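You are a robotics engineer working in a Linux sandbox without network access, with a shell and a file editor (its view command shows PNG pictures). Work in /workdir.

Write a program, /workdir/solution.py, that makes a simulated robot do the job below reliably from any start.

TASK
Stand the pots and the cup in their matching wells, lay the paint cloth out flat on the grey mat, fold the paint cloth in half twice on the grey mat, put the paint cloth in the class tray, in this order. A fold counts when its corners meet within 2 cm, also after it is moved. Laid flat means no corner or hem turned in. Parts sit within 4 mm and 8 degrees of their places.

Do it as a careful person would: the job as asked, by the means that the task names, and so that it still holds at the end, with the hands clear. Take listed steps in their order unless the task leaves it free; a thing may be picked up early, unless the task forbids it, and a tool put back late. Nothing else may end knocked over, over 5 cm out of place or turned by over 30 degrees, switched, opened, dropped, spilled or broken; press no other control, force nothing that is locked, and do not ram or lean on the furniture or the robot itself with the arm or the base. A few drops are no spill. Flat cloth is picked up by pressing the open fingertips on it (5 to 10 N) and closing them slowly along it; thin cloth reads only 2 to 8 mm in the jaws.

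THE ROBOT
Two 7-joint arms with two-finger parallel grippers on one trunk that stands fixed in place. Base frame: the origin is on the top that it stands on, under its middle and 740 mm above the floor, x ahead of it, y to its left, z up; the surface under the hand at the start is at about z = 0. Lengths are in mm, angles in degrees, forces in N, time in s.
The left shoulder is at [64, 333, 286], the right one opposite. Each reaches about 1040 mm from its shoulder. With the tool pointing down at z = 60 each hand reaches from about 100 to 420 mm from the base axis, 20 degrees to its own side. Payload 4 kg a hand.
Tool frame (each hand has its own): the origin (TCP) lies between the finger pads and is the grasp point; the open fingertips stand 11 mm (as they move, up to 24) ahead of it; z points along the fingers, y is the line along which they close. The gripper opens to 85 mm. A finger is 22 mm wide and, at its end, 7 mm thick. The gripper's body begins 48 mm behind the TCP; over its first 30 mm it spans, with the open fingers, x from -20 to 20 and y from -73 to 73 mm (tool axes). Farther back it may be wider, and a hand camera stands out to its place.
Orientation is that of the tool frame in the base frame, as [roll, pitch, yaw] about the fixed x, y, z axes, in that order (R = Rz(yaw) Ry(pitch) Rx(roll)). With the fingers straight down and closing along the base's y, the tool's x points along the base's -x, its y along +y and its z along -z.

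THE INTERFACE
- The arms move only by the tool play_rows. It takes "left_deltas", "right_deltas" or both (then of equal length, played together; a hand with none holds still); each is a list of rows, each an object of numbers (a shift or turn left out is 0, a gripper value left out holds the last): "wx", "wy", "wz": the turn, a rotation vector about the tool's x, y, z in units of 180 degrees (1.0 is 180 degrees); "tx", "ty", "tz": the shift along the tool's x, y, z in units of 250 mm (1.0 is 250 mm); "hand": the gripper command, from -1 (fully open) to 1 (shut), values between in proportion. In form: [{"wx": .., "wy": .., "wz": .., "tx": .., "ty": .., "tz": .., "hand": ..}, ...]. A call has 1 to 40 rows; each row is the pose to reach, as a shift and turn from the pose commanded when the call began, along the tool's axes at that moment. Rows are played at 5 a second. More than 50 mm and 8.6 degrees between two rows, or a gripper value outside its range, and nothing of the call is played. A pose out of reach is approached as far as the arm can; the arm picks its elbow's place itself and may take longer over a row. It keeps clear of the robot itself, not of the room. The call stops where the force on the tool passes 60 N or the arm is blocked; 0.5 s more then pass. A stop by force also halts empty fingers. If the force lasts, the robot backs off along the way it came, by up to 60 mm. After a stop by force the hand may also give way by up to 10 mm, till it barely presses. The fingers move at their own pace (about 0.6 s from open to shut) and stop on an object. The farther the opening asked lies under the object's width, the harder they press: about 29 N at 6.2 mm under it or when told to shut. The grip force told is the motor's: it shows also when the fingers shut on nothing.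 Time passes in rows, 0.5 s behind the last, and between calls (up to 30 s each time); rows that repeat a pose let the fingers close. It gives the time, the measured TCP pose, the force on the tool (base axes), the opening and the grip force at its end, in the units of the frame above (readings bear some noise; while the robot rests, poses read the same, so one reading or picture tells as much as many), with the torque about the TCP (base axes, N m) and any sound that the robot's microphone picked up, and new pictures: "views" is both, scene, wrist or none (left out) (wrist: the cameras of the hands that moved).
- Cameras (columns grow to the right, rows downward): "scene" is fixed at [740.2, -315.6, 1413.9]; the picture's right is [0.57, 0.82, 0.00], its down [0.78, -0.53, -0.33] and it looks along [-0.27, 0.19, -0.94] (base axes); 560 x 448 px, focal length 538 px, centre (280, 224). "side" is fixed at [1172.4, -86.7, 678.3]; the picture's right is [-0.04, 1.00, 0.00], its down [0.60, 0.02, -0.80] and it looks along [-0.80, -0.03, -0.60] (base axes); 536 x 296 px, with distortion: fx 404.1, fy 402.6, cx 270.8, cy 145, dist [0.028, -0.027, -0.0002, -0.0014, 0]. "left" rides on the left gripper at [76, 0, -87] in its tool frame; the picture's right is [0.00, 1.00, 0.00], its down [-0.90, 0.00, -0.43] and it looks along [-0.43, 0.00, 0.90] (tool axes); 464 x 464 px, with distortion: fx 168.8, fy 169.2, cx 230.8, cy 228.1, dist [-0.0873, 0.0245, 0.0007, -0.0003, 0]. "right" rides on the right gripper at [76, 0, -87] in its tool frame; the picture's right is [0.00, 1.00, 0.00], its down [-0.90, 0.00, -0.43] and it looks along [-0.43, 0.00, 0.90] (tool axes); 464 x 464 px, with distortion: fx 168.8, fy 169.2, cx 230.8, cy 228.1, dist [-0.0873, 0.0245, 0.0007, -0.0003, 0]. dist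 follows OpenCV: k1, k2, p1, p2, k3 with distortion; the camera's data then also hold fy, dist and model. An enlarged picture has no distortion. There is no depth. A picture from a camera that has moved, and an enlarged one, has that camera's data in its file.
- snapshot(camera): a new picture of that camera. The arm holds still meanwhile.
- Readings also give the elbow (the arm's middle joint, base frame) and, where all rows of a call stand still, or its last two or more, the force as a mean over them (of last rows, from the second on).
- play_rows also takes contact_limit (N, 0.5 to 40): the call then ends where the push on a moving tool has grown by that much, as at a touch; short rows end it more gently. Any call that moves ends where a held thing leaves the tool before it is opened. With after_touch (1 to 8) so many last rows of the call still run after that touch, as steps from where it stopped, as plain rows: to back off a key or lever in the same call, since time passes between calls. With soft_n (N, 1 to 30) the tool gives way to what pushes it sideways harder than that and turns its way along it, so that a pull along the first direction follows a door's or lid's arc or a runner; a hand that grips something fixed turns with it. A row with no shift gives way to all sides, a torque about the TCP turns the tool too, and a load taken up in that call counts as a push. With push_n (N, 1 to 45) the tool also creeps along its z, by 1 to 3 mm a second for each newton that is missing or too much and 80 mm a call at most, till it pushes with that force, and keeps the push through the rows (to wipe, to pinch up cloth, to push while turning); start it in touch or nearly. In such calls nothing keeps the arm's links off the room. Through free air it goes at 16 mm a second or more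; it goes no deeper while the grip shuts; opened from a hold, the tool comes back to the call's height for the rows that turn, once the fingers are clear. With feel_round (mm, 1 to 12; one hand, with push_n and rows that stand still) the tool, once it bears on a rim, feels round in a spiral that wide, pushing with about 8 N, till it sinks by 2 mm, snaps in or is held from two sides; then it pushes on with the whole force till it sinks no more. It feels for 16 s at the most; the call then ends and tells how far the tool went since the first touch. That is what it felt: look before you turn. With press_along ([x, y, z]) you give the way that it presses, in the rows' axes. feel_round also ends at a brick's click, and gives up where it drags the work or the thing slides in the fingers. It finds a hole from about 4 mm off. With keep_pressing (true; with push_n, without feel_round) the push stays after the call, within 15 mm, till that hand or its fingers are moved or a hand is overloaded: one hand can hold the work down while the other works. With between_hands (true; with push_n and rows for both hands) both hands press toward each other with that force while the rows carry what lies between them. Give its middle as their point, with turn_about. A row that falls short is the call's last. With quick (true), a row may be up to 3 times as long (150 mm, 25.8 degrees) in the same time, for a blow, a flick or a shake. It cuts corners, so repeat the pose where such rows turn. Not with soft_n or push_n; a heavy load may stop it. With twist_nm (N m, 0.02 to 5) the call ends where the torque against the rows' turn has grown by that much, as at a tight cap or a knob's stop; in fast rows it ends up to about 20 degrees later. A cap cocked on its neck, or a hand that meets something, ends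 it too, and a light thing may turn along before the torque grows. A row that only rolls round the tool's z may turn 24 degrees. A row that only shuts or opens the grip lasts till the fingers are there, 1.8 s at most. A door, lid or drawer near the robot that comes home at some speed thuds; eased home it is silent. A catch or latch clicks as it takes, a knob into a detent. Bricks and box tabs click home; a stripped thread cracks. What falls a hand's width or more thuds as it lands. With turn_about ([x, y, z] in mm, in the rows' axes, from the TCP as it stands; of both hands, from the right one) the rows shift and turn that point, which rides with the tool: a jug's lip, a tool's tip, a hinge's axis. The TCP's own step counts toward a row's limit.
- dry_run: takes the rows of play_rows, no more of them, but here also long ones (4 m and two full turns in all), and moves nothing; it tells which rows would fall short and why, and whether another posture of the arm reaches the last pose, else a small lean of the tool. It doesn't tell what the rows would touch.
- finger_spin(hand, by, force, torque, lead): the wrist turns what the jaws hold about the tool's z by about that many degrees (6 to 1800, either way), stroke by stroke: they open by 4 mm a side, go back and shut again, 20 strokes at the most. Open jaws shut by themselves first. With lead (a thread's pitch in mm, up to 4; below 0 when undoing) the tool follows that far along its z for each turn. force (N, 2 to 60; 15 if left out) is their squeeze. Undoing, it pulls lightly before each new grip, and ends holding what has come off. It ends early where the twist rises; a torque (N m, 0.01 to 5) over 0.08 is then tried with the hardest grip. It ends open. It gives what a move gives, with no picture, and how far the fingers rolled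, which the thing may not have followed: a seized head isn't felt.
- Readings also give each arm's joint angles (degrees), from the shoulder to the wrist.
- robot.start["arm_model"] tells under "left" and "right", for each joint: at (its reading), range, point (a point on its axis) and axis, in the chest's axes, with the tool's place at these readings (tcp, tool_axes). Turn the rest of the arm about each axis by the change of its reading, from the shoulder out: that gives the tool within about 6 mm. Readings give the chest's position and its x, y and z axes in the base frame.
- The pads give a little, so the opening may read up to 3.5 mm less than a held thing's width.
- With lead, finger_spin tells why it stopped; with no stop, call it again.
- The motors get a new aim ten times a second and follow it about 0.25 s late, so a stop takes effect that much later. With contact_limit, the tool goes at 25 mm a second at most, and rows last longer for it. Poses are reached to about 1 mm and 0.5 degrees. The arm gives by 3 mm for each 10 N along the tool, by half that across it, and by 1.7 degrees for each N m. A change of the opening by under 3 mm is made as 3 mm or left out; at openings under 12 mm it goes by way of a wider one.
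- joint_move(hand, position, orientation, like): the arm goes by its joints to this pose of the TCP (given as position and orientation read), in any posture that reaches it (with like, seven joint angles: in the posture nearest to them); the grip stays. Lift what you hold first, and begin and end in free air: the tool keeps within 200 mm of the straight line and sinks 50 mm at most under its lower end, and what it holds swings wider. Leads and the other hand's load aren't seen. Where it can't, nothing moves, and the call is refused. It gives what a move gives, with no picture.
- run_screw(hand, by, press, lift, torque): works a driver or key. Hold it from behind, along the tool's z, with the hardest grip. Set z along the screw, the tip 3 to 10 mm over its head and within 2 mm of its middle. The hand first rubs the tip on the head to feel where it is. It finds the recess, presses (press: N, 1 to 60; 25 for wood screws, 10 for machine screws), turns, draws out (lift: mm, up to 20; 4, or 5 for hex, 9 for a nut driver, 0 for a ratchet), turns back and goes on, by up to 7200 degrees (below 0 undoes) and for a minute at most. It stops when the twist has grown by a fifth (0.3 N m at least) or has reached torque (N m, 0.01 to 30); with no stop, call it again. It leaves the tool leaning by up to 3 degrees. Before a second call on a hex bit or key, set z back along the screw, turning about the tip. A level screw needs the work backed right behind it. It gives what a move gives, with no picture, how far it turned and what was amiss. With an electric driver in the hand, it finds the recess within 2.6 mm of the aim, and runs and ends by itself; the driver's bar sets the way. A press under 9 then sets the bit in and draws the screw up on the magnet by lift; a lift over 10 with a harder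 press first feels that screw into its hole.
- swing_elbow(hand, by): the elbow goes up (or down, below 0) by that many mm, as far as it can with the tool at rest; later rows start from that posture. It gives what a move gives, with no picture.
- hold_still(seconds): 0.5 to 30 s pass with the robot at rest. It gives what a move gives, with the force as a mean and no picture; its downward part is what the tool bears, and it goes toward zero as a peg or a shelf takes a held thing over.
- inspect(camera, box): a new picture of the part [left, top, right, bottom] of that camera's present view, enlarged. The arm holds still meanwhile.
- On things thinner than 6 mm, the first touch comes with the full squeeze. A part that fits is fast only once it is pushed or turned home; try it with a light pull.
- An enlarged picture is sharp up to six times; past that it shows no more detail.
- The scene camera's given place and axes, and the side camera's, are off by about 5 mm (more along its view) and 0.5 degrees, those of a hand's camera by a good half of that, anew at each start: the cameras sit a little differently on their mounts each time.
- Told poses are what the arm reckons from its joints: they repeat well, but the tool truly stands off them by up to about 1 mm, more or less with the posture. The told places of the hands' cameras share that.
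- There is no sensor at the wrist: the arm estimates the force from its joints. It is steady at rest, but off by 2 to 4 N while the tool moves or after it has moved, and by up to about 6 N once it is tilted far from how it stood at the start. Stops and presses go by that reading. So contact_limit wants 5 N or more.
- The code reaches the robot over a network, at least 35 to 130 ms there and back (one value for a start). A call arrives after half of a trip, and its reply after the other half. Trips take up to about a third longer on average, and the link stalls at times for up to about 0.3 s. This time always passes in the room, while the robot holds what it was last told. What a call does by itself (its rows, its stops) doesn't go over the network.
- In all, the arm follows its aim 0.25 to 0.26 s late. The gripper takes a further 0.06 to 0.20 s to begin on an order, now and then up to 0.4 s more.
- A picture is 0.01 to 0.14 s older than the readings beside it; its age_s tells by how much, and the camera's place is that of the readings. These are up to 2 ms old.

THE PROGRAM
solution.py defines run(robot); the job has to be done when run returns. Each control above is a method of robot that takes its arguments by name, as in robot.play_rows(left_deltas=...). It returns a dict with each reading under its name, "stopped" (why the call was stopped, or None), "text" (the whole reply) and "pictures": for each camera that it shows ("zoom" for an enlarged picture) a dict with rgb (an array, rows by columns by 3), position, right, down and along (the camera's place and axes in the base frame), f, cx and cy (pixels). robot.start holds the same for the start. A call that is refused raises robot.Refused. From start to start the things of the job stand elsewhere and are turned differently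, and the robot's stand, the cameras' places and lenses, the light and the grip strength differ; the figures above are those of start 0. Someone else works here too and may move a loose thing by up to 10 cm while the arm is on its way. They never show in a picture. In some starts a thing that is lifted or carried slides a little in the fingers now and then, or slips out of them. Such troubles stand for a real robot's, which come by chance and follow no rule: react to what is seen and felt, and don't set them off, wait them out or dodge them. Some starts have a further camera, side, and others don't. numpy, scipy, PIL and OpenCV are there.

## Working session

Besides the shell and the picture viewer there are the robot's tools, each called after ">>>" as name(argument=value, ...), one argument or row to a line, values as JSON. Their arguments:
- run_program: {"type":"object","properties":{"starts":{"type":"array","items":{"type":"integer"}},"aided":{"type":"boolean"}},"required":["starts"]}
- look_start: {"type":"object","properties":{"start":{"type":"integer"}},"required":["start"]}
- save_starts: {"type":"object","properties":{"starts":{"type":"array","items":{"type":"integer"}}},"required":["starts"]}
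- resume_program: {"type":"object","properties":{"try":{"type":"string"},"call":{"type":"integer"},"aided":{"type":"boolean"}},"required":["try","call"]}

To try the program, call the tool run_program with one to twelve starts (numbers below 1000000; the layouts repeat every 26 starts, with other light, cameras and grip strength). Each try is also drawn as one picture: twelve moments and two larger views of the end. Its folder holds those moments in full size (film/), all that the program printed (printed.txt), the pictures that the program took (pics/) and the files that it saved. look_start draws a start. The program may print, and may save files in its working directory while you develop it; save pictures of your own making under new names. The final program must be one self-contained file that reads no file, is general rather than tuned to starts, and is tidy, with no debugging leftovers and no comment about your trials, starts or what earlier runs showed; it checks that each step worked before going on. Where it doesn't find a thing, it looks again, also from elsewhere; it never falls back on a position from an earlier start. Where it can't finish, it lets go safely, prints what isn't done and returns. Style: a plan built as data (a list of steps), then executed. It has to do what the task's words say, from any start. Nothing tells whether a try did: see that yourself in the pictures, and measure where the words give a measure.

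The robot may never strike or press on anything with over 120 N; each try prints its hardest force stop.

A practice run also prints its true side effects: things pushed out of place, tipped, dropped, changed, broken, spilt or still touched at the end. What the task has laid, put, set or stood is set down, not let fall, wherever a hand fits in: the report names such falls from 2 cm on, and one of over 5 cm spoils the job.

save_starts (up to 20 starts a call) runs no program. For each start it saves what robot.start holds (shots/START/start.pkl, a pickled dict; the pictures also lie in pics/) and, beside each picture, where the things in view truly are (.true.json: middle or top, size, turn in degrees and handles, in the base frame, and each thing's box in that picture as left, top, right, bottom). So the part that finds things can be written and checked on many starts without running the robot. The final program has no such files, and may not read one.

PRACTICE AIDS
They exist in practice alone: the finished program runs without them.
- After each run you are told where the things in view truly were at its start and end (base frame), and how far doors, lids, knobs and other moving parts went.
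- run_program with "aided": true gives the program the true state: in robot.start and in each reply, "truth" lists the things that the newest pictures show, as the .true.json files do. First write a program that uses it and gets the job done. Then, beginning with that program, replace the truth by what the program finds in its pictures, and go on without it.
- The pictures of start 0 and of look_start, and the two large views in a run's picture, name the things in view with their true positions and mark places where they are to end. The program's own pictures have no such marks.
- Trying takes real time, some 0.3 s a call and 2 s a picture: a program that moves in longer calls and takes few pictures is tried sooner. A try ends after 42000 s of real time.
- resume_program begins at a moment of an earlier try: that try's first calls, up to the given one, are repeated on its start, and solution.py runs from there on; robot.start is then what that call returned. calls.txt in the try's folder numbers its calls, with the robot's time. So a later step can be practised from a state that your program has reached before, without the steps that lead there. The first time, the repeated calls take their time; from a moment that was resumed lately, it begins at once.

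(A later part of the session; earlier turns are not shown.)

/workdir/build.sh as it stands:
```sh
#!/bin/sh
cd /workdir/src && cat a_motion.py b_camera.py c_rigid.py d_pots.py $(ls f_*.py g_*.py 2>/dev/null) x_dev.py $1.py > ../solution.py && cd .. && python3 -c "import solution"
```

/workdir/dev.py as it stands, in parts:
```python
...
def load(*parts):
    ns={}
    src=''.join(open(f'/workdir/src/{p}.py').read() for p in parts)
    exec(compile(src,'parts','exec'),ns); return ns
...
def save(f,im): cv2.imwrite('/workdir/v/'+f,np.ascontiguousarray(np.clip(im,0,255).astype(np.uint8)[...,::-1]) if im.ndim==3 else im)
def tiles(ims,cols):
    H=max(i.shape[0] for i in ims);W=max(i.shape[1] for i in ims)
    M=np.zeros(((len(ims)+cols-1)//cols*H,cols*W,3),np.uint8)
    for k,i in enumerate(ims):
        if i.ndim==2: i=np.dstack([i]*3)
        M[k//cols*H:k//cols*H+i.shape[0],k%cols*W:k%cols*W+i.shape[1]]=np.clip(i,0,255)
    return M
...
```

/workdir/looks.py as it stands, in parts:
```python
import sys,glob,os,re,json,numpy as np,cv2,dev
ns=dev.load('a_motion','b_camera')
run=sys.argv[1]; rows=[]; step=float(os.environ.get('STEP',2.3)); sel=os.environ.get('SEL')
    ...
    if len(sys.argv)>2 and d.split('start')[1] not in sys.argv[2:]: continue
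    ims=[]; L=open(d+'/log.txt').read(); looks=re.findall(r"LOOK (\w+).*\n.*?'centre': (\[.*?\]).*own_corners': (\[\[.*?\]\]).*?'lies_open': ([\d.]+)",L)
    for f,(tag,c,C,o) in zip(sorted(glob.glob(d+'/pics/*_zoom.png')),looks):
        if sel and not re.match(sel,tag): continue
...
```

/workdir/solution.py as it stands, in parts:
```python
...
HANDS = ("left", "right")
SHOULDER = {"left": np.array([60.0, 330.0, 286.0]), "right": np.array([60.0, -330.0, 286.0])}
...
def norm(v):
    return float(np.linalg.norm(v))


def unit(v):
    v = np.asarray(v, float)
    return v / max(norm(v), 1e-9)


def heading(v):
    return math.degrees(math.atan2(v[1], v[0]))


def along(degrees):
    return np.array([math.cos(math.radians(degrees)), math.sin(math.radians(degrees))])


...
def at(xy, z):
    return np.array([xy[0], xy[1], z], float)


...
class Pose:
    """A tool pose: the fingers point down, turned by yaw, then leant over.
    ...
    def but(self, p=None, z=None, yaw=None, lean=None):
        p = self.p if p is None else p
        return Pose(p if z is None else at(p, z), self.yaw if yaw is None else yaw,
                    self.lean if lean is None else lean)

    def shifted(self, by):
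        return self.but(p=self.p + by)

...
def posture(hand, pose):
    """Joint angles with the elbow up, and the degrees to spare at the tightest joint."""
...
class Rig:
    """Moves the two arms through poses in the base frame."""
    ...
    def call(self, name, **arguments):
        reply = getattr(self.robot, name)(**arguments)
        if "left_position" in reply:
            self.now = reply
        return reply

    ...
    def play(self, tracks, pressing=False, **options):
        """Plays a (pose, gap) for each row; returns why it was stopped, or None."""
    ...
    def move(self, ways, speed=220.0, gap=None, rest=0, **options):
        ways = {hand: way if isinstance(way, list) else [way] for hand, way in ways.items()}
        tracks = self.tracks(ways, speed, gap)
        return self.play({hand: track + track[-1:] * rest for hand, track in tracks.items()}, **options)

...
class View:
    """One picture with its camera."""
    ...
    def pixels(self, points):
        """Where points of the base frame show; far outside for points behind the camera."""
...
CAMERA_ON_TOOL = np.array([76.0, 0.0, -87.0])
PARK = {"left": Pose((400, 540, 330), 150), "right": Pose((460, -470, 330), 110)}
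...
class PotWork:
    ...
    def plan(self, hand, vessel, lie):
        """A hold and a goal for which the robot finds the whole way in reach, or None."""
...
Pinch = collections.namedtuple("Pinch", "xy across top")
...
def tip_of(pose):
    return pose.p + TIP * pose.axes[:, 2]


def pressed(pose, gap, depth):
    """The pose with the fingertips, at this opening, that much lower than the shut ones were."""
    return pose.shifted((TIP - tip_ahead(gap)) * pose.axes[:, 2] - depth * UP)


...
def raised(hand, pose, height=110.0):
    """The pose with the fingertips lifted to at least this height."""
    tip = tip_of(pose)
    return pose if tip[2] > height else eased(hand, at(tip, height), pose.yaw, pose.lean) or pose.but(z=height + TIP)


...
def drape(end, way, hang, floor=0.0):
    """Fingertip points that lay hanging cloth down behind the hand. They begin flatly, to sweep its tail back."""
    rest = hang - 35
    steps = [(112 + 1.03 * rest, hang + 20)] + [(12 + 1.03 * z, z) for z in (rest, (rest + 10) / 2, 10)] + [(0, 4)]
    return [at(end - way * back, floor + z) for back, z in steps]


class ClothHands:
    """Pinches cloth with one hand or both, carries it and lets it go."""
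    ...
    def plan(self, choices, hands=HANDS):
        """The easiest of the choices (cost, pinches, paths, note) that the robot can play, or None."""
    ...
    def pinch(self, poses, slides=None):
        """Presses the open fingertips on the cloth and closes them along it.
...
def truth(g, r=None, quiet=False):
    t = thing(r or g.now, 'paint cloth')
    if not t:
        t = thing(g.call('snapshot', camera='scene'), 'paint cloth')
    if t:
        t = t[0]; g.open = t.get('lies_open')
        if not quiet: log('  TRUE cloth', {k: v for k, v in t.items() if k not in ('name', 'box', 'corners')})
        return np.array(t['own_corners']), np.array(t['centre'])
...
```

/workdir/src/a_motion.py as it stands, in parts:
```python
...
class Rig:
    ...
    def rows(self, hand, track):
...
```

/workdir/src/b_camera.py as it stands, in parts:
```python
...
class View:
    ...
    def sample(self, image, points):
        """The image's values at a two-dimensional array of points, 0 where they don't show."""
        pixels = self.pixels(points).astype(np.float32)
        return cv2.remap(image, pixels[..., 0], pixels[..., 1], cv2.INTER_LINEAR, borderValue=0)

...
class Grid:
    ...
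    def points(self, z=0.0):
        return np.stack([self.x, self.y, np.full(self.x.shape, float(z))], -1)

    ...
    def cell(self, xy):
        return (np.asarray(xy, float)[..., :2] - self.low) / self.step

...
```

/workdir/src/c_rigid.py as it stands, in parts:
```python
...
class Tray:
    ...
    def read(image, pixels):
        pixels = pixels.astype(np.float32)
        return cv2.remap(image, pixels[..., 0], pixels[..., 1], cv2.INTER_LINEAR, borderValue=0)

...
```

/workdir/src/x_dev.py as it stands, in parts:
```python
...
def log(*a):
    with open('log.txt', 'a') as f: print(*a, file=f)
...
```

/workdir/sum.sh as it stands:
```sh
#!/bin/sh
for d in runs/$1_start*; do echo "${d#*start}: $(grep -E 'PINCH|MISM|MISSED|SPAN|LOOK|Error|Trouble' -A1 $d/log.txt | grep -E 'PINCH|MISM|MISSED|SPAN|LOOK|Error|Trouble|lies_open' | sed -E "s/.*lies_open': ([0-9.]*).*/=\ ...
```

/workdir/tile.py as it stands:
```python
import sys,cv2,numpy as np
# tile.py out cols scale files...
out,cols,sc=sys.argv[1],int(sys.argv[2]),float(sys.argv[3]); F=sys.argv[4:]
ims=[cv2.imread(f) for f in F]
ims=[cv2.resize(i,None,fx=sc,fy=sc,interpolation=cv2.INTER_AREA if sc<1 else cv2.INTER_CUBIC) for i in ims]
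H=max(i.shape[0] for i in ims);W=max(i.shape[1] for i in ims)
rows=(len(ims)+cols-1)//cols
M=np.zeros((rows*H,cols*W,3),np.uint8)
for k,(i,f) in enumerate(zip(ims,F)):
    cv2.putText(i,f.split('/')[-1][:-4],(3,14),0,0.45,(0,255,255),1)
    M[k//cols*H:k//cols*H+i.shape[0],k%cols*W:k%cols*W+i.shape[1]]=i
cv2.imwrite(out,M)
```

View /workdir/runs/014_start8/film.png

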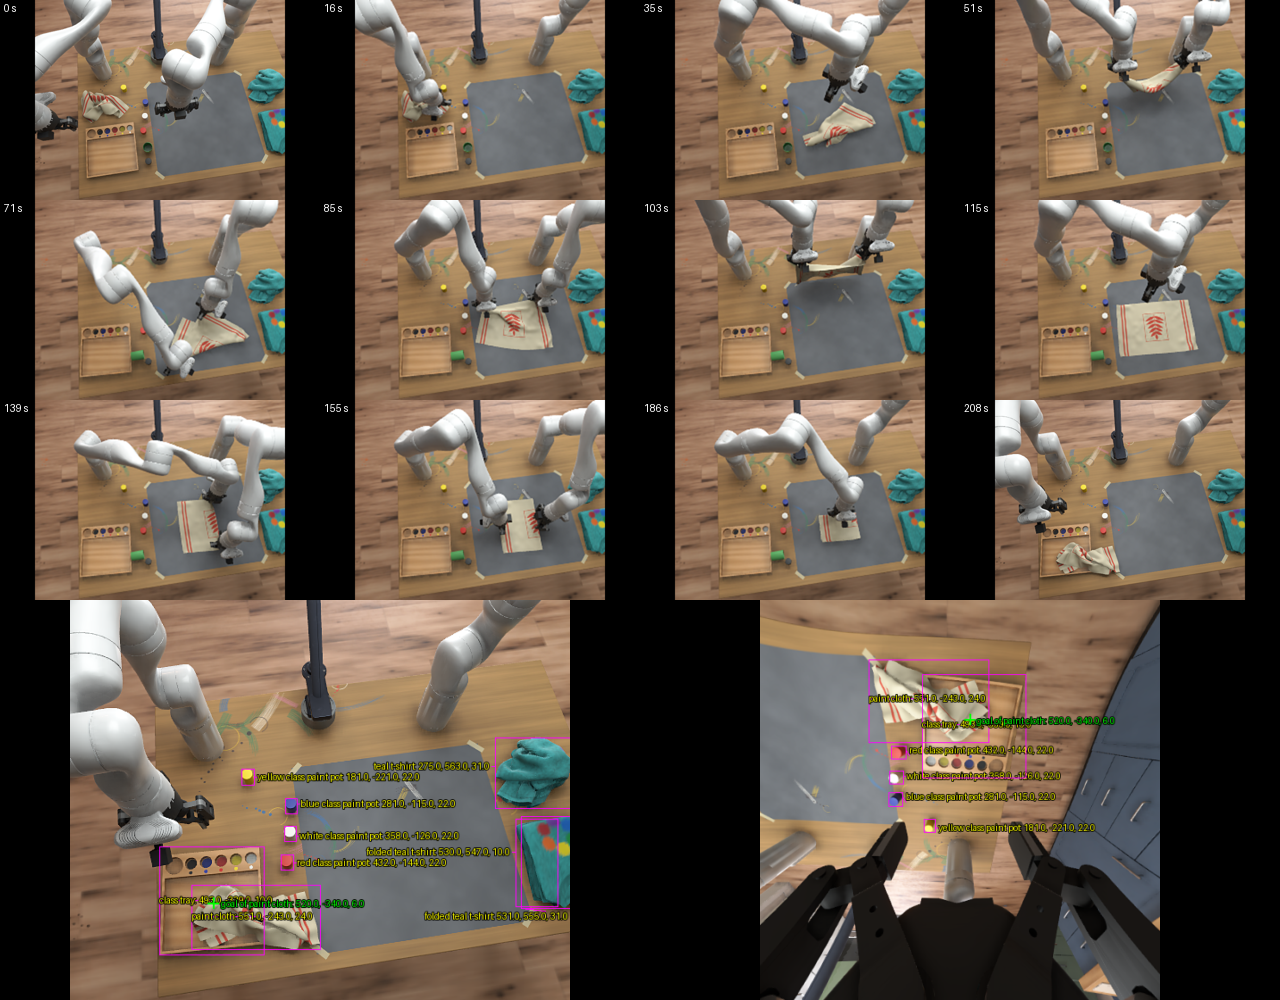

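```bash
cd /workdir; for d in runs/014_start*; do echo "== $d: $(awk '/MISMATCH2/{f=1} f' $d/log.txt | grep -E 'MISMATCH|PINCH| g[0-9]|left the|TRUE' | sed -E "s/.* (t=[0-9.]+).* r:\[[^]]*\] F\[[^]]*\] (g[0-9.]+).*/\2/; s/.*own_corners': (\[\[.*\]\]).*/\1/; s/\.0//g; s/, /,/g" | tr '\n' ' ' | cut -c1-520)"; done
```

```text
== runs/014_start0: MISMATCH2 117 g44.9 g44.9 g3.3 PINCH 44 {'right': 3.3} g2 [[456,-37,1],[481,-122,1],[509,-104,1],[567,-25,11]] g2 [[560,-195,1],[640,-390,4],[694,-413,42],[605,-153,14]] g2 [[583,-180,1],[591,-417,7],[526,-477,14],[645,-162,17]] g50.4 g85.1 [[584,-180,1],[591,-418,7],[528,-478,13],[645,-162,17]] MISMATCH3 337 
== runs/014_start10: MISMATCH2 84 g60 g60 g3.6 PINCH 60 {'right': 3.6} g3.6 [[504,133,2],[440,132,1],[502,85,1],[515,115,1]] g3.6 [[706,-270,20],[627,-285,23],[667,-295,9],[691,-285,16]] g3.6 [[574,-320,24],[528,-288,15],[569,-324,24],[566,-319,24]] g66 g85.2 [[579,-316,20],[527,-288,14],[570,-323,24],[570,-317,22]] MISMATCH3 59 
== runs/014_start12: MISMATCH2 46 g44.9 g44.5 g3.7 PINCH 44 {'right': 3.7} g2.4 [[477,66,1],[437,49,1],[438,45,3],[466,59,15]] g2.4 [[631,-182,1],[650,-320,1],[681,-351,43],[626,-192,14]] g2 [[637,-186,1],[595,-399,23],[578,-396,30],[627,-195,9]] g50.7 g85.3 [[637,-186,1],[595,-399,22],[580,-396,30],[629,-194,9]] MISMATCH3 218 
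== runs/014_start13: MISMATCH2 151 g43.5 g43.5 g3.5 PINCH 44 {'right': 3.5} g3.5 [[347,89,1],[435,37,1],[415,66,16],[494,22,1]] g3.5 [[624,-305,71],[661,-269,52],[681,-267,24],[691,-280,1]] g3.5 [[490,-316,6],[628,-266,17],[644,-256,26],[669,-250,4]] g50.5 g85.3 [[492,-316,7],[633,-265,16],[665,-261,27],[674,-239,1]] MISMATCH3 198 
== runs/014_start2: 
== runs/014_start22: MISMATCH2 156 g60 g60 g7.5 PINCH 60 {'right': 7.5} g7.5 [[461,89,1],[452,-52,8],[569,-41,1],[475,58,14]] g7.5 [[649,-417,5],[579,-337,12],[626,-350,2],[664,-398,46]] g7.2 [[557,-428,45],[653,-393,9],[657,-441,1],[483,-350,7]] g66.4 g85.3 [[558,-426,42],[653,-392,10],[657,-441,2],[484,-347,7]] MISMATCH3 197 
== runs/014_start23: MISMATCH2 69 g60.5 g60.5 g8.4 PINCH 60 {'right': 8.4} g7.7 [[521,154,1],[518,149,1],[507,125,1],[457,161,11]] g7.7 [[721,-345,18],[689,-396,1],[703,-411,7],[658,-388,20]] g4.4 [[595,-298,18],[635,-363,34],[628,-397,31],[597,-345,16]] g66.4 g85.1 [[602,-297,18],[639,-364,34],[629,-398,29],[600,-344,16]] MISMATCH3 105 
== runs/014_start25: MISMATCH2 120 g44.9 g44.9 g0 PINCH 44 {'right': 0} g0 [[494,133,1],[521,45,29],[551,14,24],[493,53,10]] g0 [[494,133,1],[521,45,29],[551,14,24],[493,53,10]] g0 [[494,133,1],[521,45,29],[551,14,24],[493,53,10]] g49.9 g85 [[494,133,1],[521,45,29],[551,14,24],[493,53,10]] MISMATCH3 132 
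== runs/014_start3: MISMATCH2 69 g60 g60 g7.2 PINCH 60 {'right': 7.2} g3 [[475,105,1],[463,142,12],[461,99,15],[498,85,21]] g3 [[663,-282,1],[705,-338,30],[734,-372,72],[748,-316,-23]] g3 [[651,-321,21],[595,-343,25],[591,-369,35],[667,-354,20]] g66.1 g85.1 [[646,-320,12],[593,-342,20],[593,-367,31],[668,-351,16]] MISMATCH3 77 
== runs/014_start5: MISMATCH2 143 g43.6 g43.6 g4.4 PINCH 44 {'right': 4.4} g2.8 [[505,84,1],[370,81,1],[495,71,4],[427,58,7]] g2.8 [[750,-302,-4],[634,-343,52],[734,-357,23],[700,-352,20]] g2.8 [[642,-326,40],[546,-347,7],[584,-407,12],[625,-350,10]] g50 g84.8 [[641,-324,42],[546,-348,7],[593,-408,8],[627,-347,9]] MISMATCH3 98 
== runs/014_start8: MISMATCH2 17 g44 g44 g9.1 PINCH 44 {'right': 9.1} g8.3 [[517,52,1],[502,46,1],[504,57,10],[518,53,3]] g1.9 [[627,-60,1],[620,-353,1],[705,-351,15],[616,-136,1]] g1.9 [[637,-92,5],[610,-347,27],[603,-370,13],[612,-144,1]] g49.6 g85.1 [[636,-90,2],[608,-347,27],[590,-372,13],[612,-144,1]] MISMATCH3 286 
== runs/014_start9: MISMATCH2 151 g43.9 g43.9 g4.8 PINCH 44 {'right': 4.8} g2 [[375,13,1],[425,84,1],[460,104,7],[497,125,27]] g2 [[520,-124,1],[635,-324,13],[676,-334,58],[648,-210,15]] g2 [[525,-96,1],[568,-338,7],[559,-352,17],[633,-225,13]] g50 g85.3 [[525,-96,1],[558,-336,7],[547,-365,13],[632,-225,13]] MISMATCH3 270 
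```

View /workdir/v/a.png

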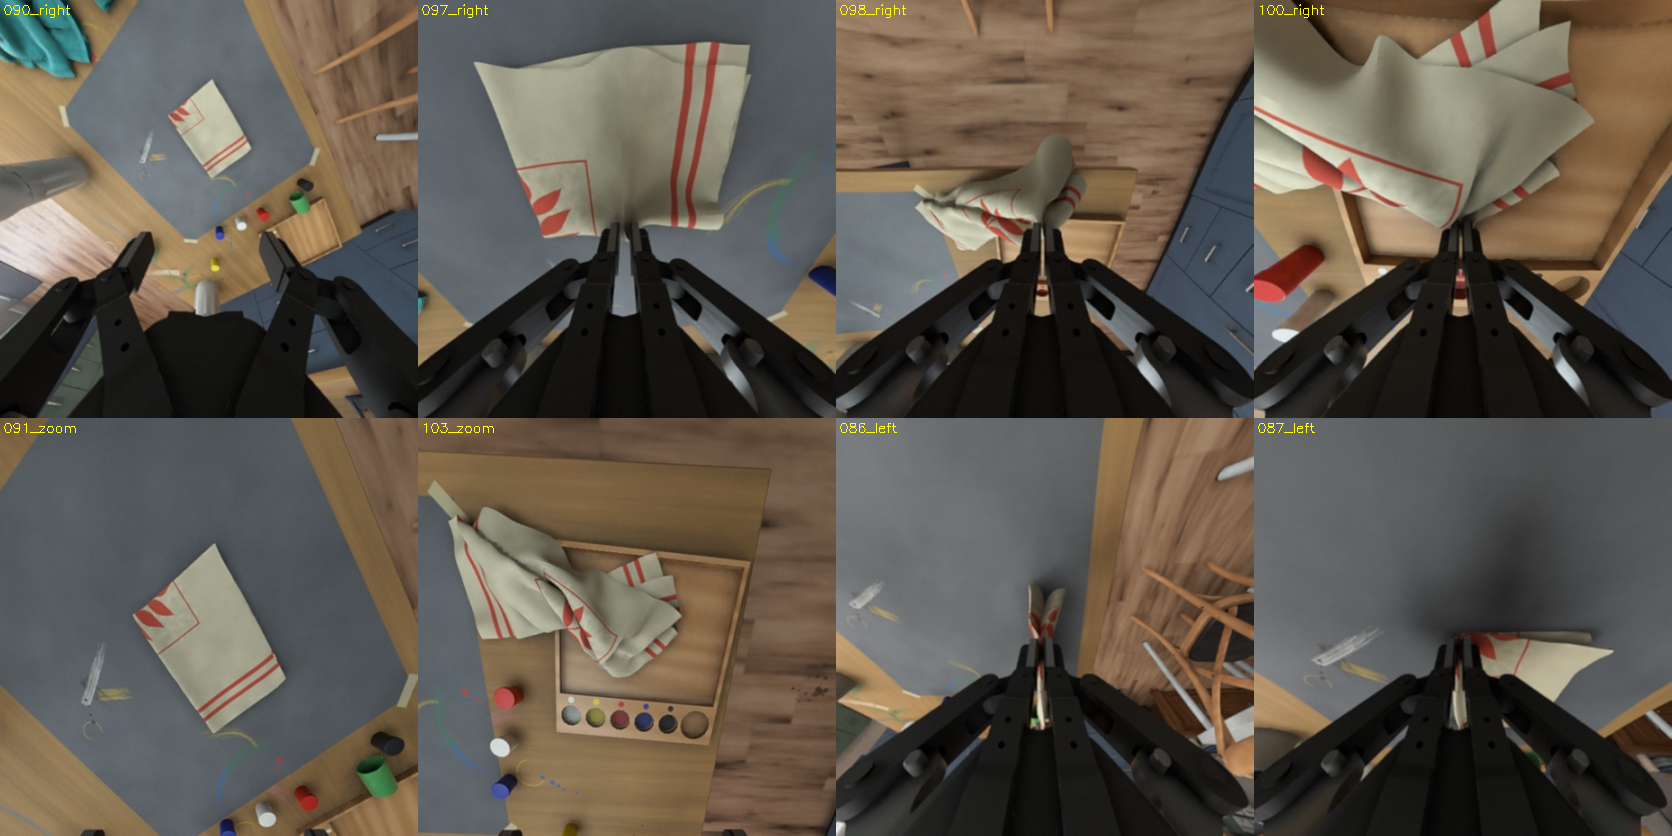

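```bash
cd /workdir
python3 looks.py 014 2 12 13 22 23 25; ./sum.sh 014 | cut -c1-260
```

```text
0: P44{4.8} |kite =0.34 P44{3.3, 3.5} S143 |pass0 =0.42 P44{3.3, 2.9} S304 |pass1 =1.0 P44{3.3, 2.9} S306 |pass2 =1.0 P44{3.3, 2.9} S303 |pass3 =0.99 P44{3.3, 2.9} |fold1 =0.52 MM1 18 28 P46{2.9, 4.0} |fold2 =0.32 MM2 117 P44{3.3} |tray =0.31 MM3 337 
10: P44{1.5} |kite =0.6 P44{4.1, 3.2} S403 |pass0 =0.66 P44{2.7, 2.4} S302 |pass1 =0.97 P44{2.7, 3.2} S304 |pass2 =1.0 P44{2.4, 2.7} S286 |pass3 =0.92 P38{2.4, 2.7} |fold1 =0.54 MM1 52 28 P46{4.1, 4.4} |fold2 =0.27 MM2 84 P60{3.6} |tray =0.22 MM3 59 
12: P44{2.4} |kite =0.43 P44{4.4, 2.7} S188 |pass0 =0.53 P44{3.1, 2.7} S288 |pass1 =0.95 P44{2.4, 2.4} S271 |pass2 =0.97 P44{4.4, 3.7} S294 |pass3 =0.98 P44{3.1, 2.0} |fold1 =0.5 MM1 9 26 P46{6.1, 4.1} |fold2 =0.28 MM2 46 P44{3.7} |tray =0.25 MM3 218 
13: P44{2.7} |kite =0.48 P44{1.9, 2.4} S308 |pass0 =0.6 P44{2.7, 4.9} S303 |pass1 =0.57 P44{3.2, 1.9} S322 |pass2 =0.36 P44{2.4, 4.9} S307 |pass3 =0.61 P38{1.9, 1.9} |fold1 =0.32 MM1 70 63 P56{4.1, 0.0} |fold2 =0.24 MM2 151 P44{3.5} |tray =0.18 MM3 198 
2: P44{6.0} |kite =0.43 P44{2.0, 2.4} S289 |pass0 =0.32 TypeError: cannot unpack non-iterable NoneType object 
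22: P44{2.9} |kite =0.64 P44{4.1, 3.5} S415 |pass0 =0.64 P44{4.1, 4.1} S303 |pass1 =0.92 P44{2.0, 2.9} S219 |pass2 =0.85 P44{0.0, 3.5} MISSED |pass3 =0.8 P38{2.0, 2.3} |fold1 =0.54 MM1 49 28 P46{2.9, 3.5} |fold2 =0.31 MM2 156 P60{7.5} |tray =0.25 MM3 197 
23: P44{2.0} |kite =0.55 P44{3.3, 2.9} S405 |pass0 =0.39 P44{3.5, 2.0} S283 |pass1 =0.69 P44{4.4, 3.3} S284 |pass2 =0.91 P44{2.4, 4.8} S305 |pass3 =0.93 P50{2.4, 2.9} |fold1 =0.51 MM1 50 36 P56{4.0, 3.3} |fold2 =0.29 MM2 69 P60{8.4} |tray =0.26 MM3 105 
25: P44{2.7} |kite =0.45 P44{3.1, 4.7} S342 |pass0 =0.57 P44{3.1, 2.7} S286 |pass1 =0.86 P44{5.5, 2.7} S173 |pass2 =0.67 P44{2.3, 2.3} S135 |pass3 =0.61 P38{0.0, 2.3} |fold1 =0.3 MM1 224 130 P56{4.7, 0.0} |fold2 =0.24 MM2 120 P44{0.0} |tray =0.25 MM3 132 
3: P44{1.5} |kite =0.48 P44{3.0, 2.3} S354 |pass0 =0.64 P44{3.4, 2.3} S303 |pass1 =0.97 P44{1.9, 2.3} S269 |pass2 =0.9 P44{1.9, 3.4} S224 |pass3 =0.81 P44{1.9, 1.9} |fold1 =0.49 MM1 45 13 P56{3.0, 1.9} |fold2 =0.27 MM2 69 P60{7.2} |tray =0.28 MM3 77 
5: P44{2.4} |kite =0.62 P44{2.4, 3.2} S404 |pass0 =0.68 P44{2.4, 2.4} S303 |pass1 =0.99 P44{2.4, 2.4} S287 |pass2 =0.88 P44{3.6, 3.2} S287 |pass3 =0.93 P50{2.0, 2.0} |fold1 =0.52 MM1 48 89 P56{3.2, 9.2} |fold2 =0.31 MM2 143 P44{4.4} |tray =0.22 MM3 98 
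8: P44{3.5} |kite =0.41 P44{3.5, 3.5} S411 |pass0 =0.6 P44{4.5, 3.2} S289 |pass1 =0.85 P44{2.4, 3.2} S301 |pass2 =0.99 P50{3.2, 2.4} |fold1 =0.51 MM1 3 0 P46{6.7, 4.5} |fold2 =0.26 MM2 17 P44{9.1} |tray =0.31 MM3 286 
9: P44{5.1} |kite =0.28 P44{4.8, 1.7} S243 |pass0 =0.62 P44{2.4, 2.7} S236 |pass1 =0.85 P44{2.4, 2.4} S252 |pass2 =0.89 P44{2.7, 2.7} S237 |pass3 =0.84 P44{2.0, 2.0} |fold1 =0.43 MM1 64 53 P56{4.4, 3.7} |fold2 =0.33 MM2 151 P44{4.8} |tray =0.36 MM3 270 
```

View /workdir/v/a.png

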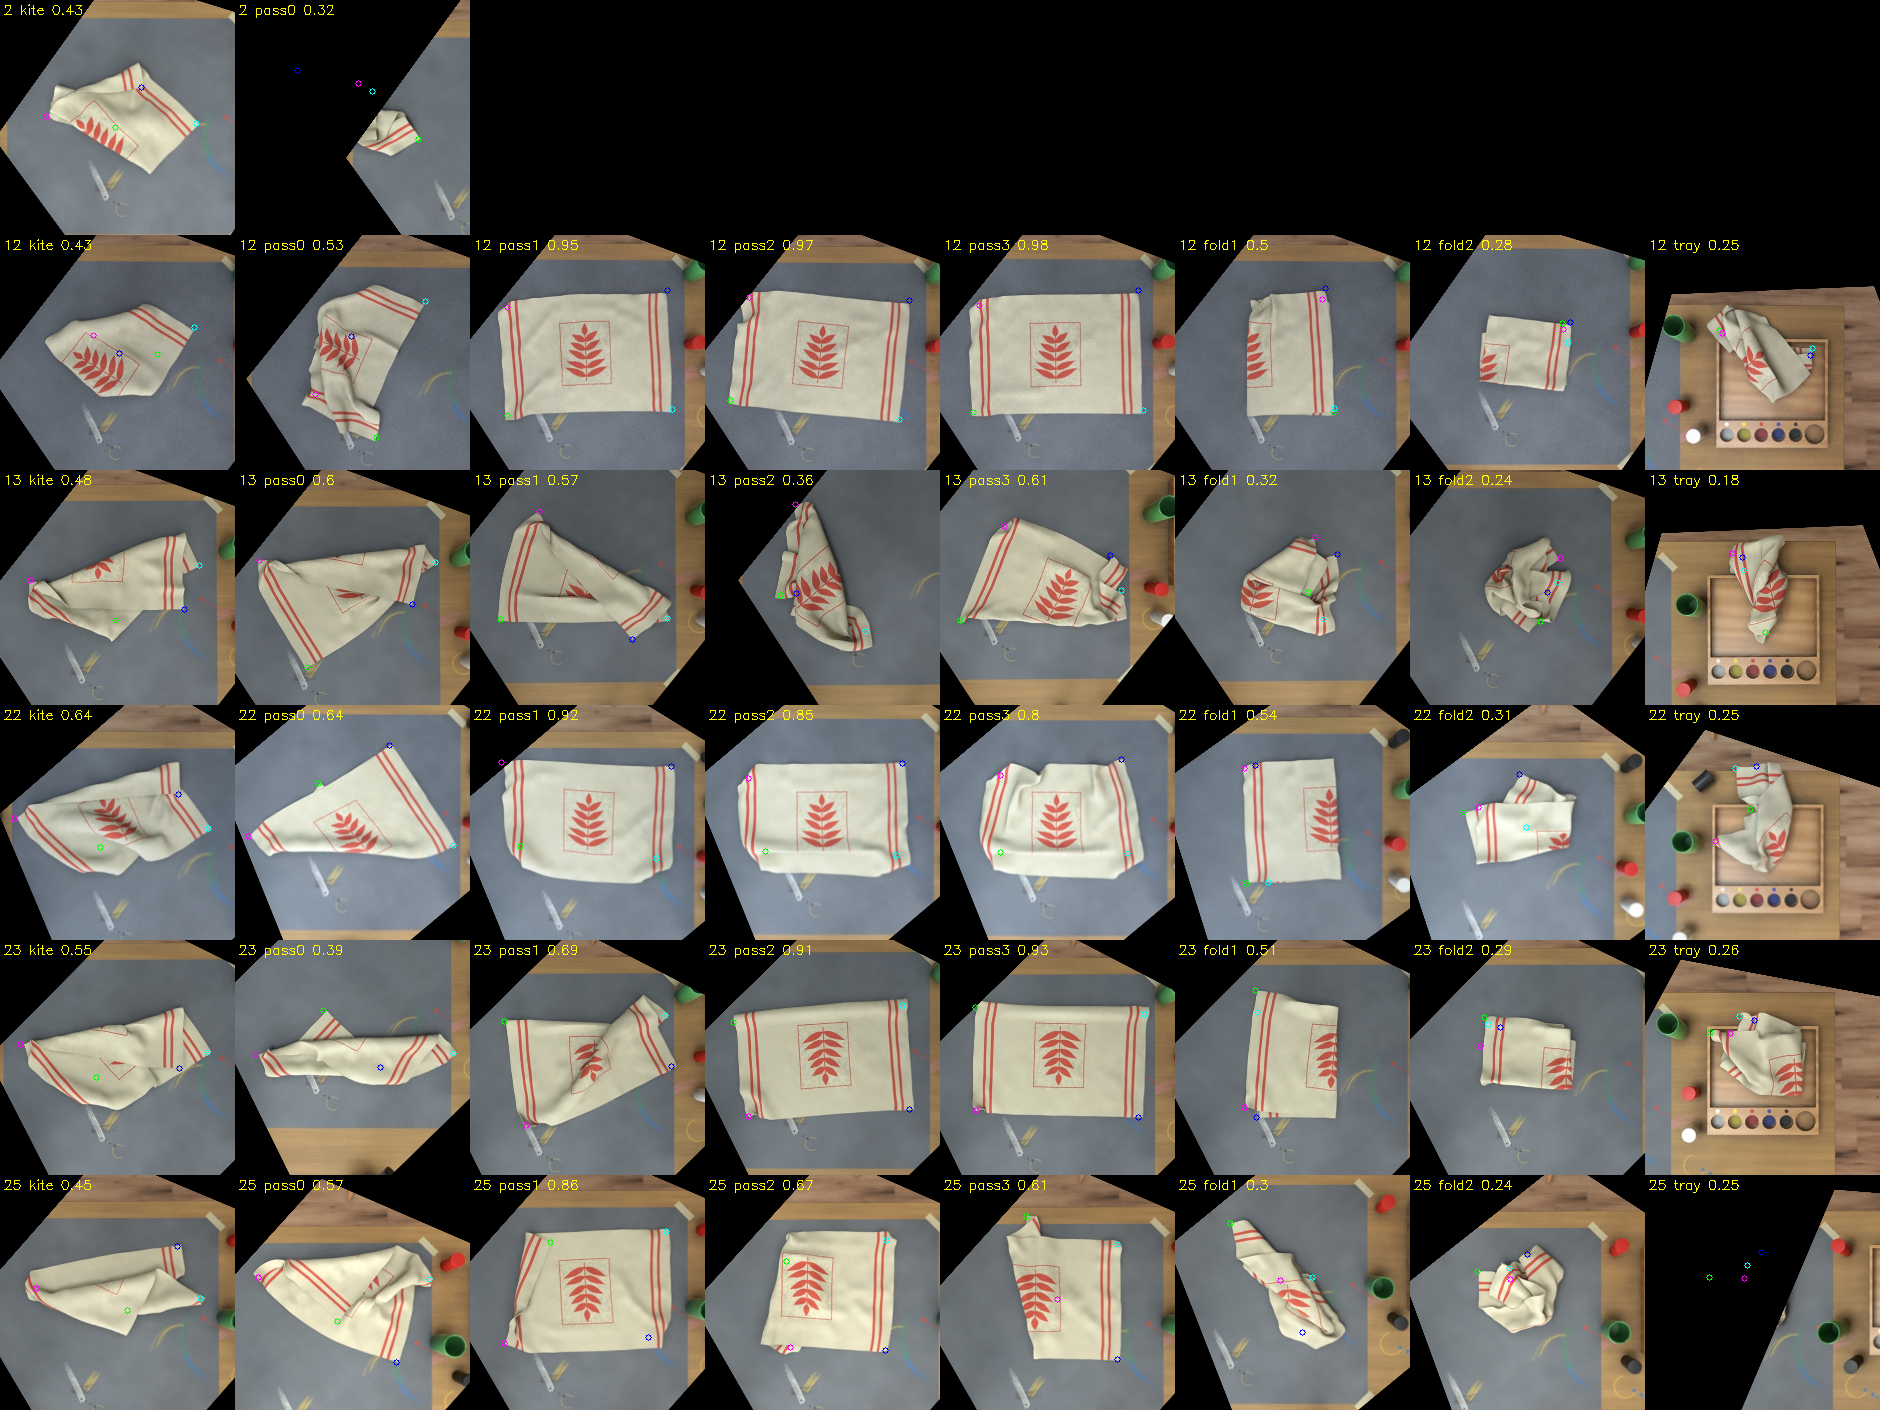

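```bash
cd /workdir; cat > corners.py <<'E'
import sys,glob,os,re,json,numpy as np,cv2,dev
ns=dev.load('a_motion','b_camera')
run=sys.argv[1]; rows=[]; sel=os.environ.get('SEL')
for s in sys.argv[2:]:
    d=f'runs/{run}_start{s}'
    L=open(d+'/log.txt').read(); looks=re.findall(r"LOOK (\w+).*\n.*?'centre': (\[.*?\]).*own_corners': (\[\[.*?\]\]).*?'lies_open': ([\d.]+)",L)
    for f,(tag,c,C,o) in zip(sorted(glob.glob(d+'/pics/*_zoom.png')),looks):
        if sel and not re.match(sel,tag): continue
        P=dev.pic(f); v=ns['View'](P); c=np.array(eval(c))[:2]
        for k,p in enumerate(eval(C)):
            m=np.array(p[:2]); m=m+ns['unit'](c-m)*20
            G=ns['Grid'](m-55,m+55,0.75)
            im=v.sample(v.rgb,G.points(2)).astype(np.uint8)[::-1,::-1].copy()
            q=(np.array(im.shape[:2])-1-G.cell(p)); cv2.circle(im,(int(q[1]),int(q[0])),3,(0,255,0),1)
            cv2.putText(im,f"{s} {tag} C{k} z{p[2]:.0f}",(3,14),0,0.4,(255,255,0),1); rows.append(im[:146,:146])
dev.save('a.png',dev.tiles(rows,int(os.environ.get('COLS',12))))
E
SEL='pass[123]' python3 corners.py 014 12 23 3 5 10 0 9
```

```text
(no output)
```

View /workdir/v/a.png

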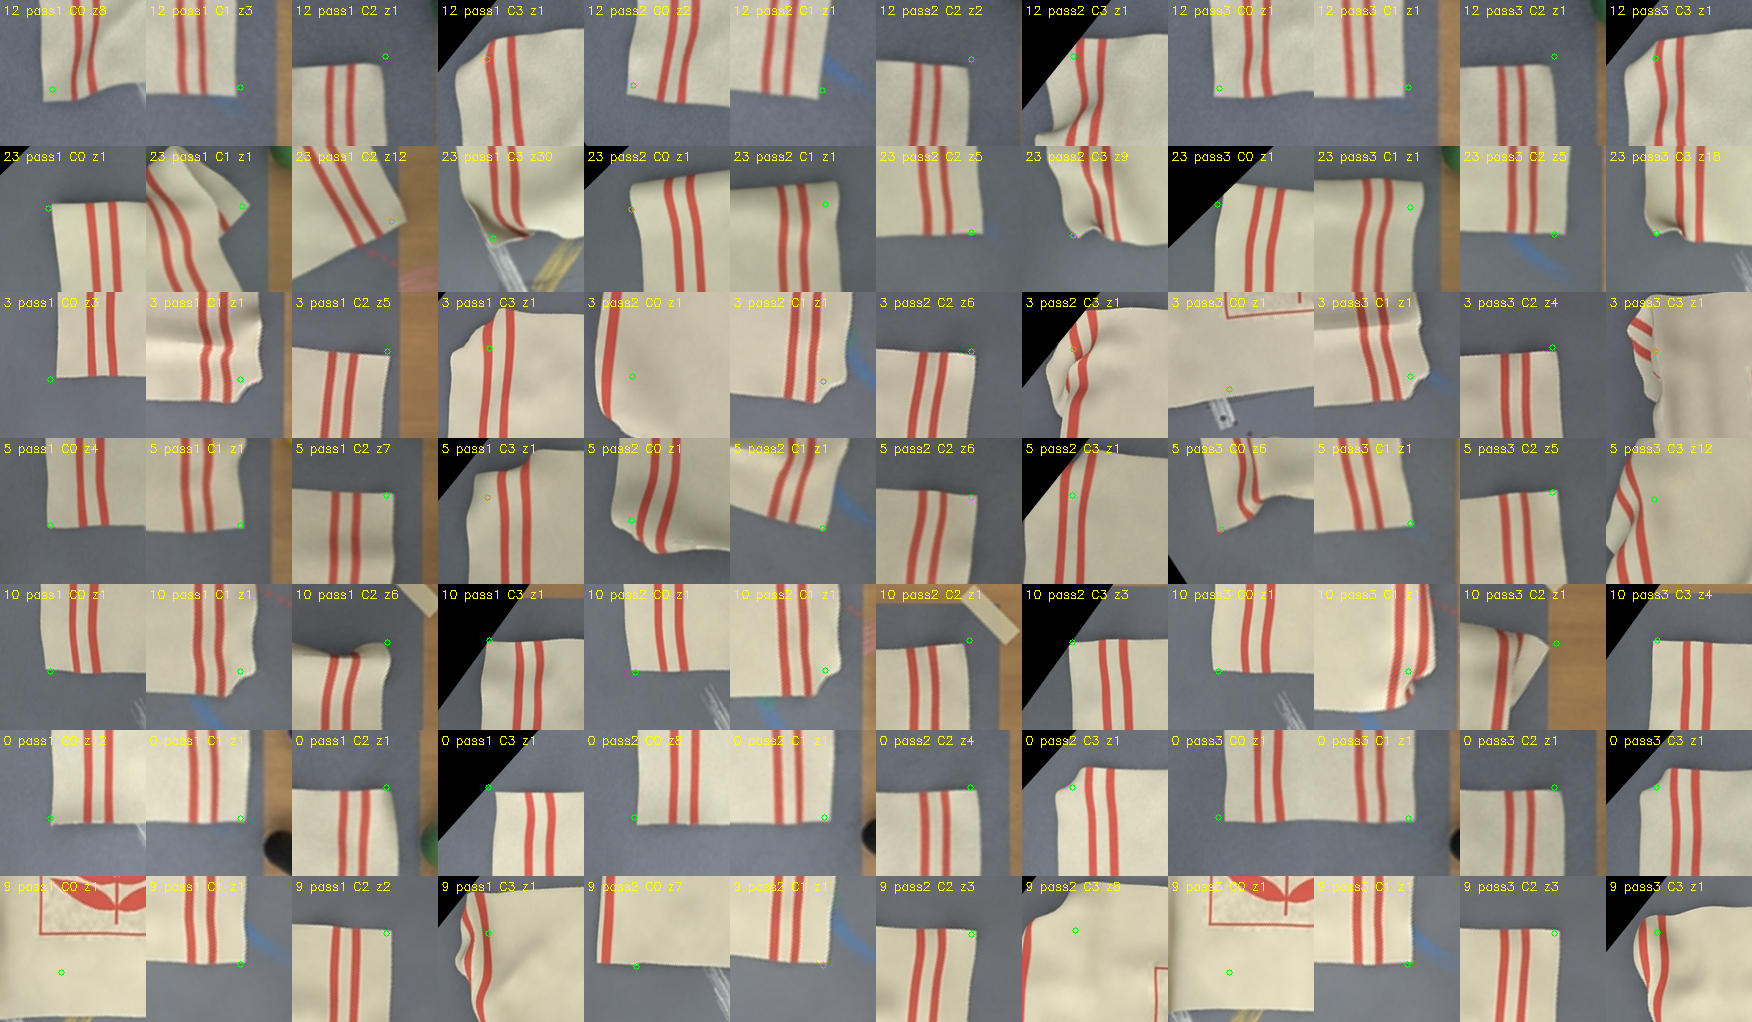

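```bash
cd /workdir
cat > src/e10.py <<'E'
import os, re
def shots(g, xy, z=60):
    for cam, w in (('side', 70), ('scene', 70)):
        if cam in START:
            px = View(START[cam]).pixels(at(xy, z)); H_, W_ = np.shape(START[cam]['rgb'])[:2]
            l, t = int(np.clip(px[0] - w, 0, W_ - 2 * w)), int(np.clip(px[1] - w, 0, H_ - 2 * w))
            g.call('inspect', camera=cam, box=[l, t, l + 2 * w, t + 2 * w])
def look(g, xy, tag, height=350):
    yaw = heading(np.asarray(xy[:2]) - SHOULDER['right'][:2]) + 180
    for lean in range(0, -41, -5):
        pose = Pose((0, 0, 0), yaw, lean * along(yaw + 180)); pose = pose.but(p=at(xy, height) - pose.axes @ CAMERA_ON_TOOL)
        if posture('right', pose)[1] > 9: break
    here = {h: g.pose(h) for h in HANDS}
    ways = {h: [raised(h, here[h]), goal] for h, goal in (('left', PARK['left'].but(yaw=180)), ('right', pose))}
    g.move(ways, gap=85, rest=1, views='wrist')
    log('LOOK', tag, g.now['t'])
    C, m = truth(g)
    g.call('inspect', camera='right', box=[112, 20, 352, 260])
    log('MISMATCH', round(max(norm(p - q) for p in C[:, :2] for q in C[:, :2])))
    return C[:, :2], m
def run(robot):
    global START
    g = Rig(robot); H = ClothHands(g); log(os.getcwd())
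    V = int(re.search(r'(\d+)_start', os.getcwd())[1]) - 15
    START = {c: g.call('snapshot', camera=c)['pictures'][c] for c in ('scene', 'side')}
    d2 = unit((-0.998, 0.056)); e = unit((0.056, 0.998)); K = np.array([512., 45]); S0 = K + 135 * d2; S1 = S0 + 195 * e; F = K + 195 * e
    H.gap = 60
    pins, d, L = {
        0: ([(S1 + F) / 2 - 32 * e], e, 195),
        1: ([(S0 + K) / 2 + 36 * e], -e, 195),
        2: ([(S0 + S1) / 2 - 32 * d2], d2, 135),
        3: ([S1 - 20 * e - 32 * d2, S0 + 20 * e - 32 * d2], d2, 135),
    }[V]
    hang = L - 62; mid = np.mean(pins, 0); end = mid + d * 30
    paths = [[(at(p, 30), 0), (at(p - d * hang / 2, hang / 1.5 + 20), 0), (at(p - d * hang, hang + 45), 0)] + [(q + at(p - mid, 0), 0) for q in drape(end, d, hang + 10)] for p in pins]
    poses, ways, P, _ = H.plan([(0, [Pinch(p, heading(d), 3) for p in pins], paths, 0)], ['right'] if len(pins) == 1 else HANDS)
    H.pinch(poses, {h: -d for h in poses})
    g.move({h: w[:1] for h, w in ways.items()}, speed=80, views='wrist'); truth(g)
    g.move({h: w[1:3] for h, w in ways.items()}, speed=130, rest=5, views='wrist'); truth(g); shots(g, mid - d * hang)
    g.move({h: w[3:] for h, w in ways.items()}, speed=100, views='wrist'); truth(g)
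    tr = {}
    for h in poses:
        here = g.pose(h); z = tip_of(here)[2]
        tr[h] = [(pressed(here, q, p + z - 3).shifted(at(d * q / 2, 0)), q) for q, p in ((0, 1), (13, 1), (22, 1), (32, 1), (42, 1), (52, 1), (62, 1), (66, 1), (66, -5), (66, -45))]
    g.play(tr)
    look(g, end - d * (L / 2 - 30), 'laid')
E
./build.sh e10; python3 -c "import ast;ast.parse(open('solution.py').read())"
```

```text
(no output)
```

>>> resume_program(
  try="014_start8",
  call=66,
  aided=true,
)

```text
start 8: the program ran to its end; ended at 206 s after 14 calls; force stops 0; side effects: none; picture: runs/015_start8/film.png
truly, at the start (base frame, mm): white class paint pot middle [358.0, -126.0, 22.0], turned -65.0 degrees; yellow class paint pot middle [181.0, -221.0, 22.0], turned -147.0 degrees; red class paint pot middle [432.0, -144.0, 22.0], turned -127.0 degrees; blue class paint pot middle [281.0, -115.0, 22.0], turned 45.0 degrees; black class paint pot middle [583.0, -137.0, 22.0], turned 12.0 degrees; green rinsing cup middle [520.0, -132.0, 30.0], turned -80.0 degrees; paint cloth middle [249.0, -365.0, 23.0], its own corners [[258.0, -368.0, 1.0], [164.0, -434.0, 4.0], [336.0, -397.0, 1.0], [287.0, -205.0, 1.0]], 27% lying open; grey mat top [410.0, 170.0, 0.0], turned -90.0 degrees; class tray top [522.0, -312.0, 6.0], turned -90.0 degrees; class tray middle [495.0, -312.0, 10.0], turned -90.0 degrees
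truly, at the end (base frame, mm): white class paint pot middle [358.0, -126.0, 22.0], turned -65.0 degrees; yellow class paint pot middle [181.0, -221.0, 22.0], turned -147.0 degrees; red class paint pot middle [432.0, -144.0, 22.0], turned -127.0 degrees; blue class paint pot middle [281.0, -115.0, 22.0], turned 45.0 degrees; black class paint pot middle [584.0, -138.0, 22.0], turned 13.0 degrees; green rinsing cup middle [547.0, -187.0, 21.0], turned -7.0 degrees; paint cloth middle [443.0, 179.0, 9.0], its own corners [[490.0, 91.0, 1.0], [452.0, 86.0, 1.0], [506.0, 100.0, 5.0], [503.0, 91.0, 1.0]], 25% lying open; grey mat top [410.0, 170.0, 0.0], turned -90.0 degrees; class tray top [520.0, -340.0, 6.0], turned -93.0 degrees; teal t-shirt middle [275.0, 563.0, 31.0], its own corners (two of the hem, then the upper outer ends) [[197.0, 556.0, 1.0], [269.0, 566.0, 1.0], [325.0, 462.0, 1.0], [221.0, 638.0, 1.0]], the middle of its top edge [359.0, 539.0, 5.0], 20% lying open; folded teal t-shirt middle [531.0, 555.0, 31.0], turned -89.0 degrees; folded teal t-shirt middle [530.0, 547.0, 10.0], turned -91.0 degrees
```

```bash
cd /workdir; ls runs | tail -3; cut -c1-330 runs/015_start8/log.txt; ls runs/015_start8/pics | grep png
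```

```text
014_start8
014_start9
015_start8
/workdir/runs/015_start8
  plan 9 0 {'right': (177, [-0.0, 0.0])}
   dry: every row is in reach
     . t=185.3 R1364 r:[454.9,212.2,72.6] F[0,0,1] g60.0 q[54,62,2,46,-1,72,-56] 
     . t=187.1 R1372 r:[453.4,211.0,31.9] F[0,-2,-1] g60.0 q[54,64,1,49,-1,66,-56] 
     . t=190.5 R1407 r:[452.5,182.5,28.4] F[-1,1,2] g11.5 q[53,61,1,58,-1,61,-55] 
PINCH 60 {'right': 11.5}
     . t=191.7 R1422 r:[453.3,211.0,53.7] F[0,-1,-1] g9.6 q[54,63,2,48,-1,69,-56] right
  TRUE cloth {'centre': [449.0, 157.0, 12.0], 'top_z': 52.0, 'own_corners': [[512.0, 67.0, 1.0], [497.0, 61.0, 1.0], [511.0, 68.0, 7.0], [513.0, 66.0, 2.0]], 'lies_open': 0.23}
     . t=195.0 R1451 r:[446.1,79.5,202.4] F[0,0,0] g9.6 q[47,39,1,69,-1,72,-50] right
  TRUE cloth {'centre': [438.0, 79.0, 108.0], 'top_z': 199.0, 'own_corners': [[484.0, 95.0, 16.0], [450.0, 85.0, 1.0], [481.0, 80.0, 27.0], [486.0, 81.0, 21.0]], 'lies_open': 0.1}
     . t=199.9 R1529 r:[454.5,240.3,30.8] F[1,-2,3] g5.1 q[56,64,2,52,-2,58,-58] right
  TRUE cloth {'centre': [444.0, 176.0, 10.0], 'top_z': 43.0, 'own_corners': [[488.0, 88.0, 1.0], [451.0, 84.0, 1.0], [504.0, 98.0, 4.0], [501.0, 89.0, 1.0]], 'lies_open': 0.22}
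     . t=202.5 R1570 r:[456.2,272.0,60.7] F[1,-1,-1] g65.9 q[57,66,2,39,-2,68,-59] 
     . t=205.5 R1582 l:[399.5,540.2,329.6] F[1,0,0] g85.1 q[-25,12,10,88,-2,80,34] r:[405.5,114.3,264.0] F[0,-2,0] g85.1 q[46,37,-11,62,7,81,-4] right left
LOOK laid 205.5
  TRUE cloth {'centre': [443.0, 179.0, 9.0], 'top_z': 41.0, 'own_corners': [[490.0, 91.0, 1.0], [452.0, 86.0, 1.0], [506.0, 100.0, 5.0], [503.0, 91.0, 1.0]], 'lies_open': 0.25}
MISMATCH 56
091_left.png
091_right.png
092_scene.png
093_side.png
098_right.png
100_right.png
101_zoom.png
102_zoom.png
103_right.png
106_left.png
106_right.png
107_zoom.png
```

```bash
cd /workdir; python3 tile.py v/a.png 3 1 runs/015_start8/pics/{098_right,100_right,101_zoom,102_zoom,103_right,107_zoom}.png
```

```text
(no output)
```

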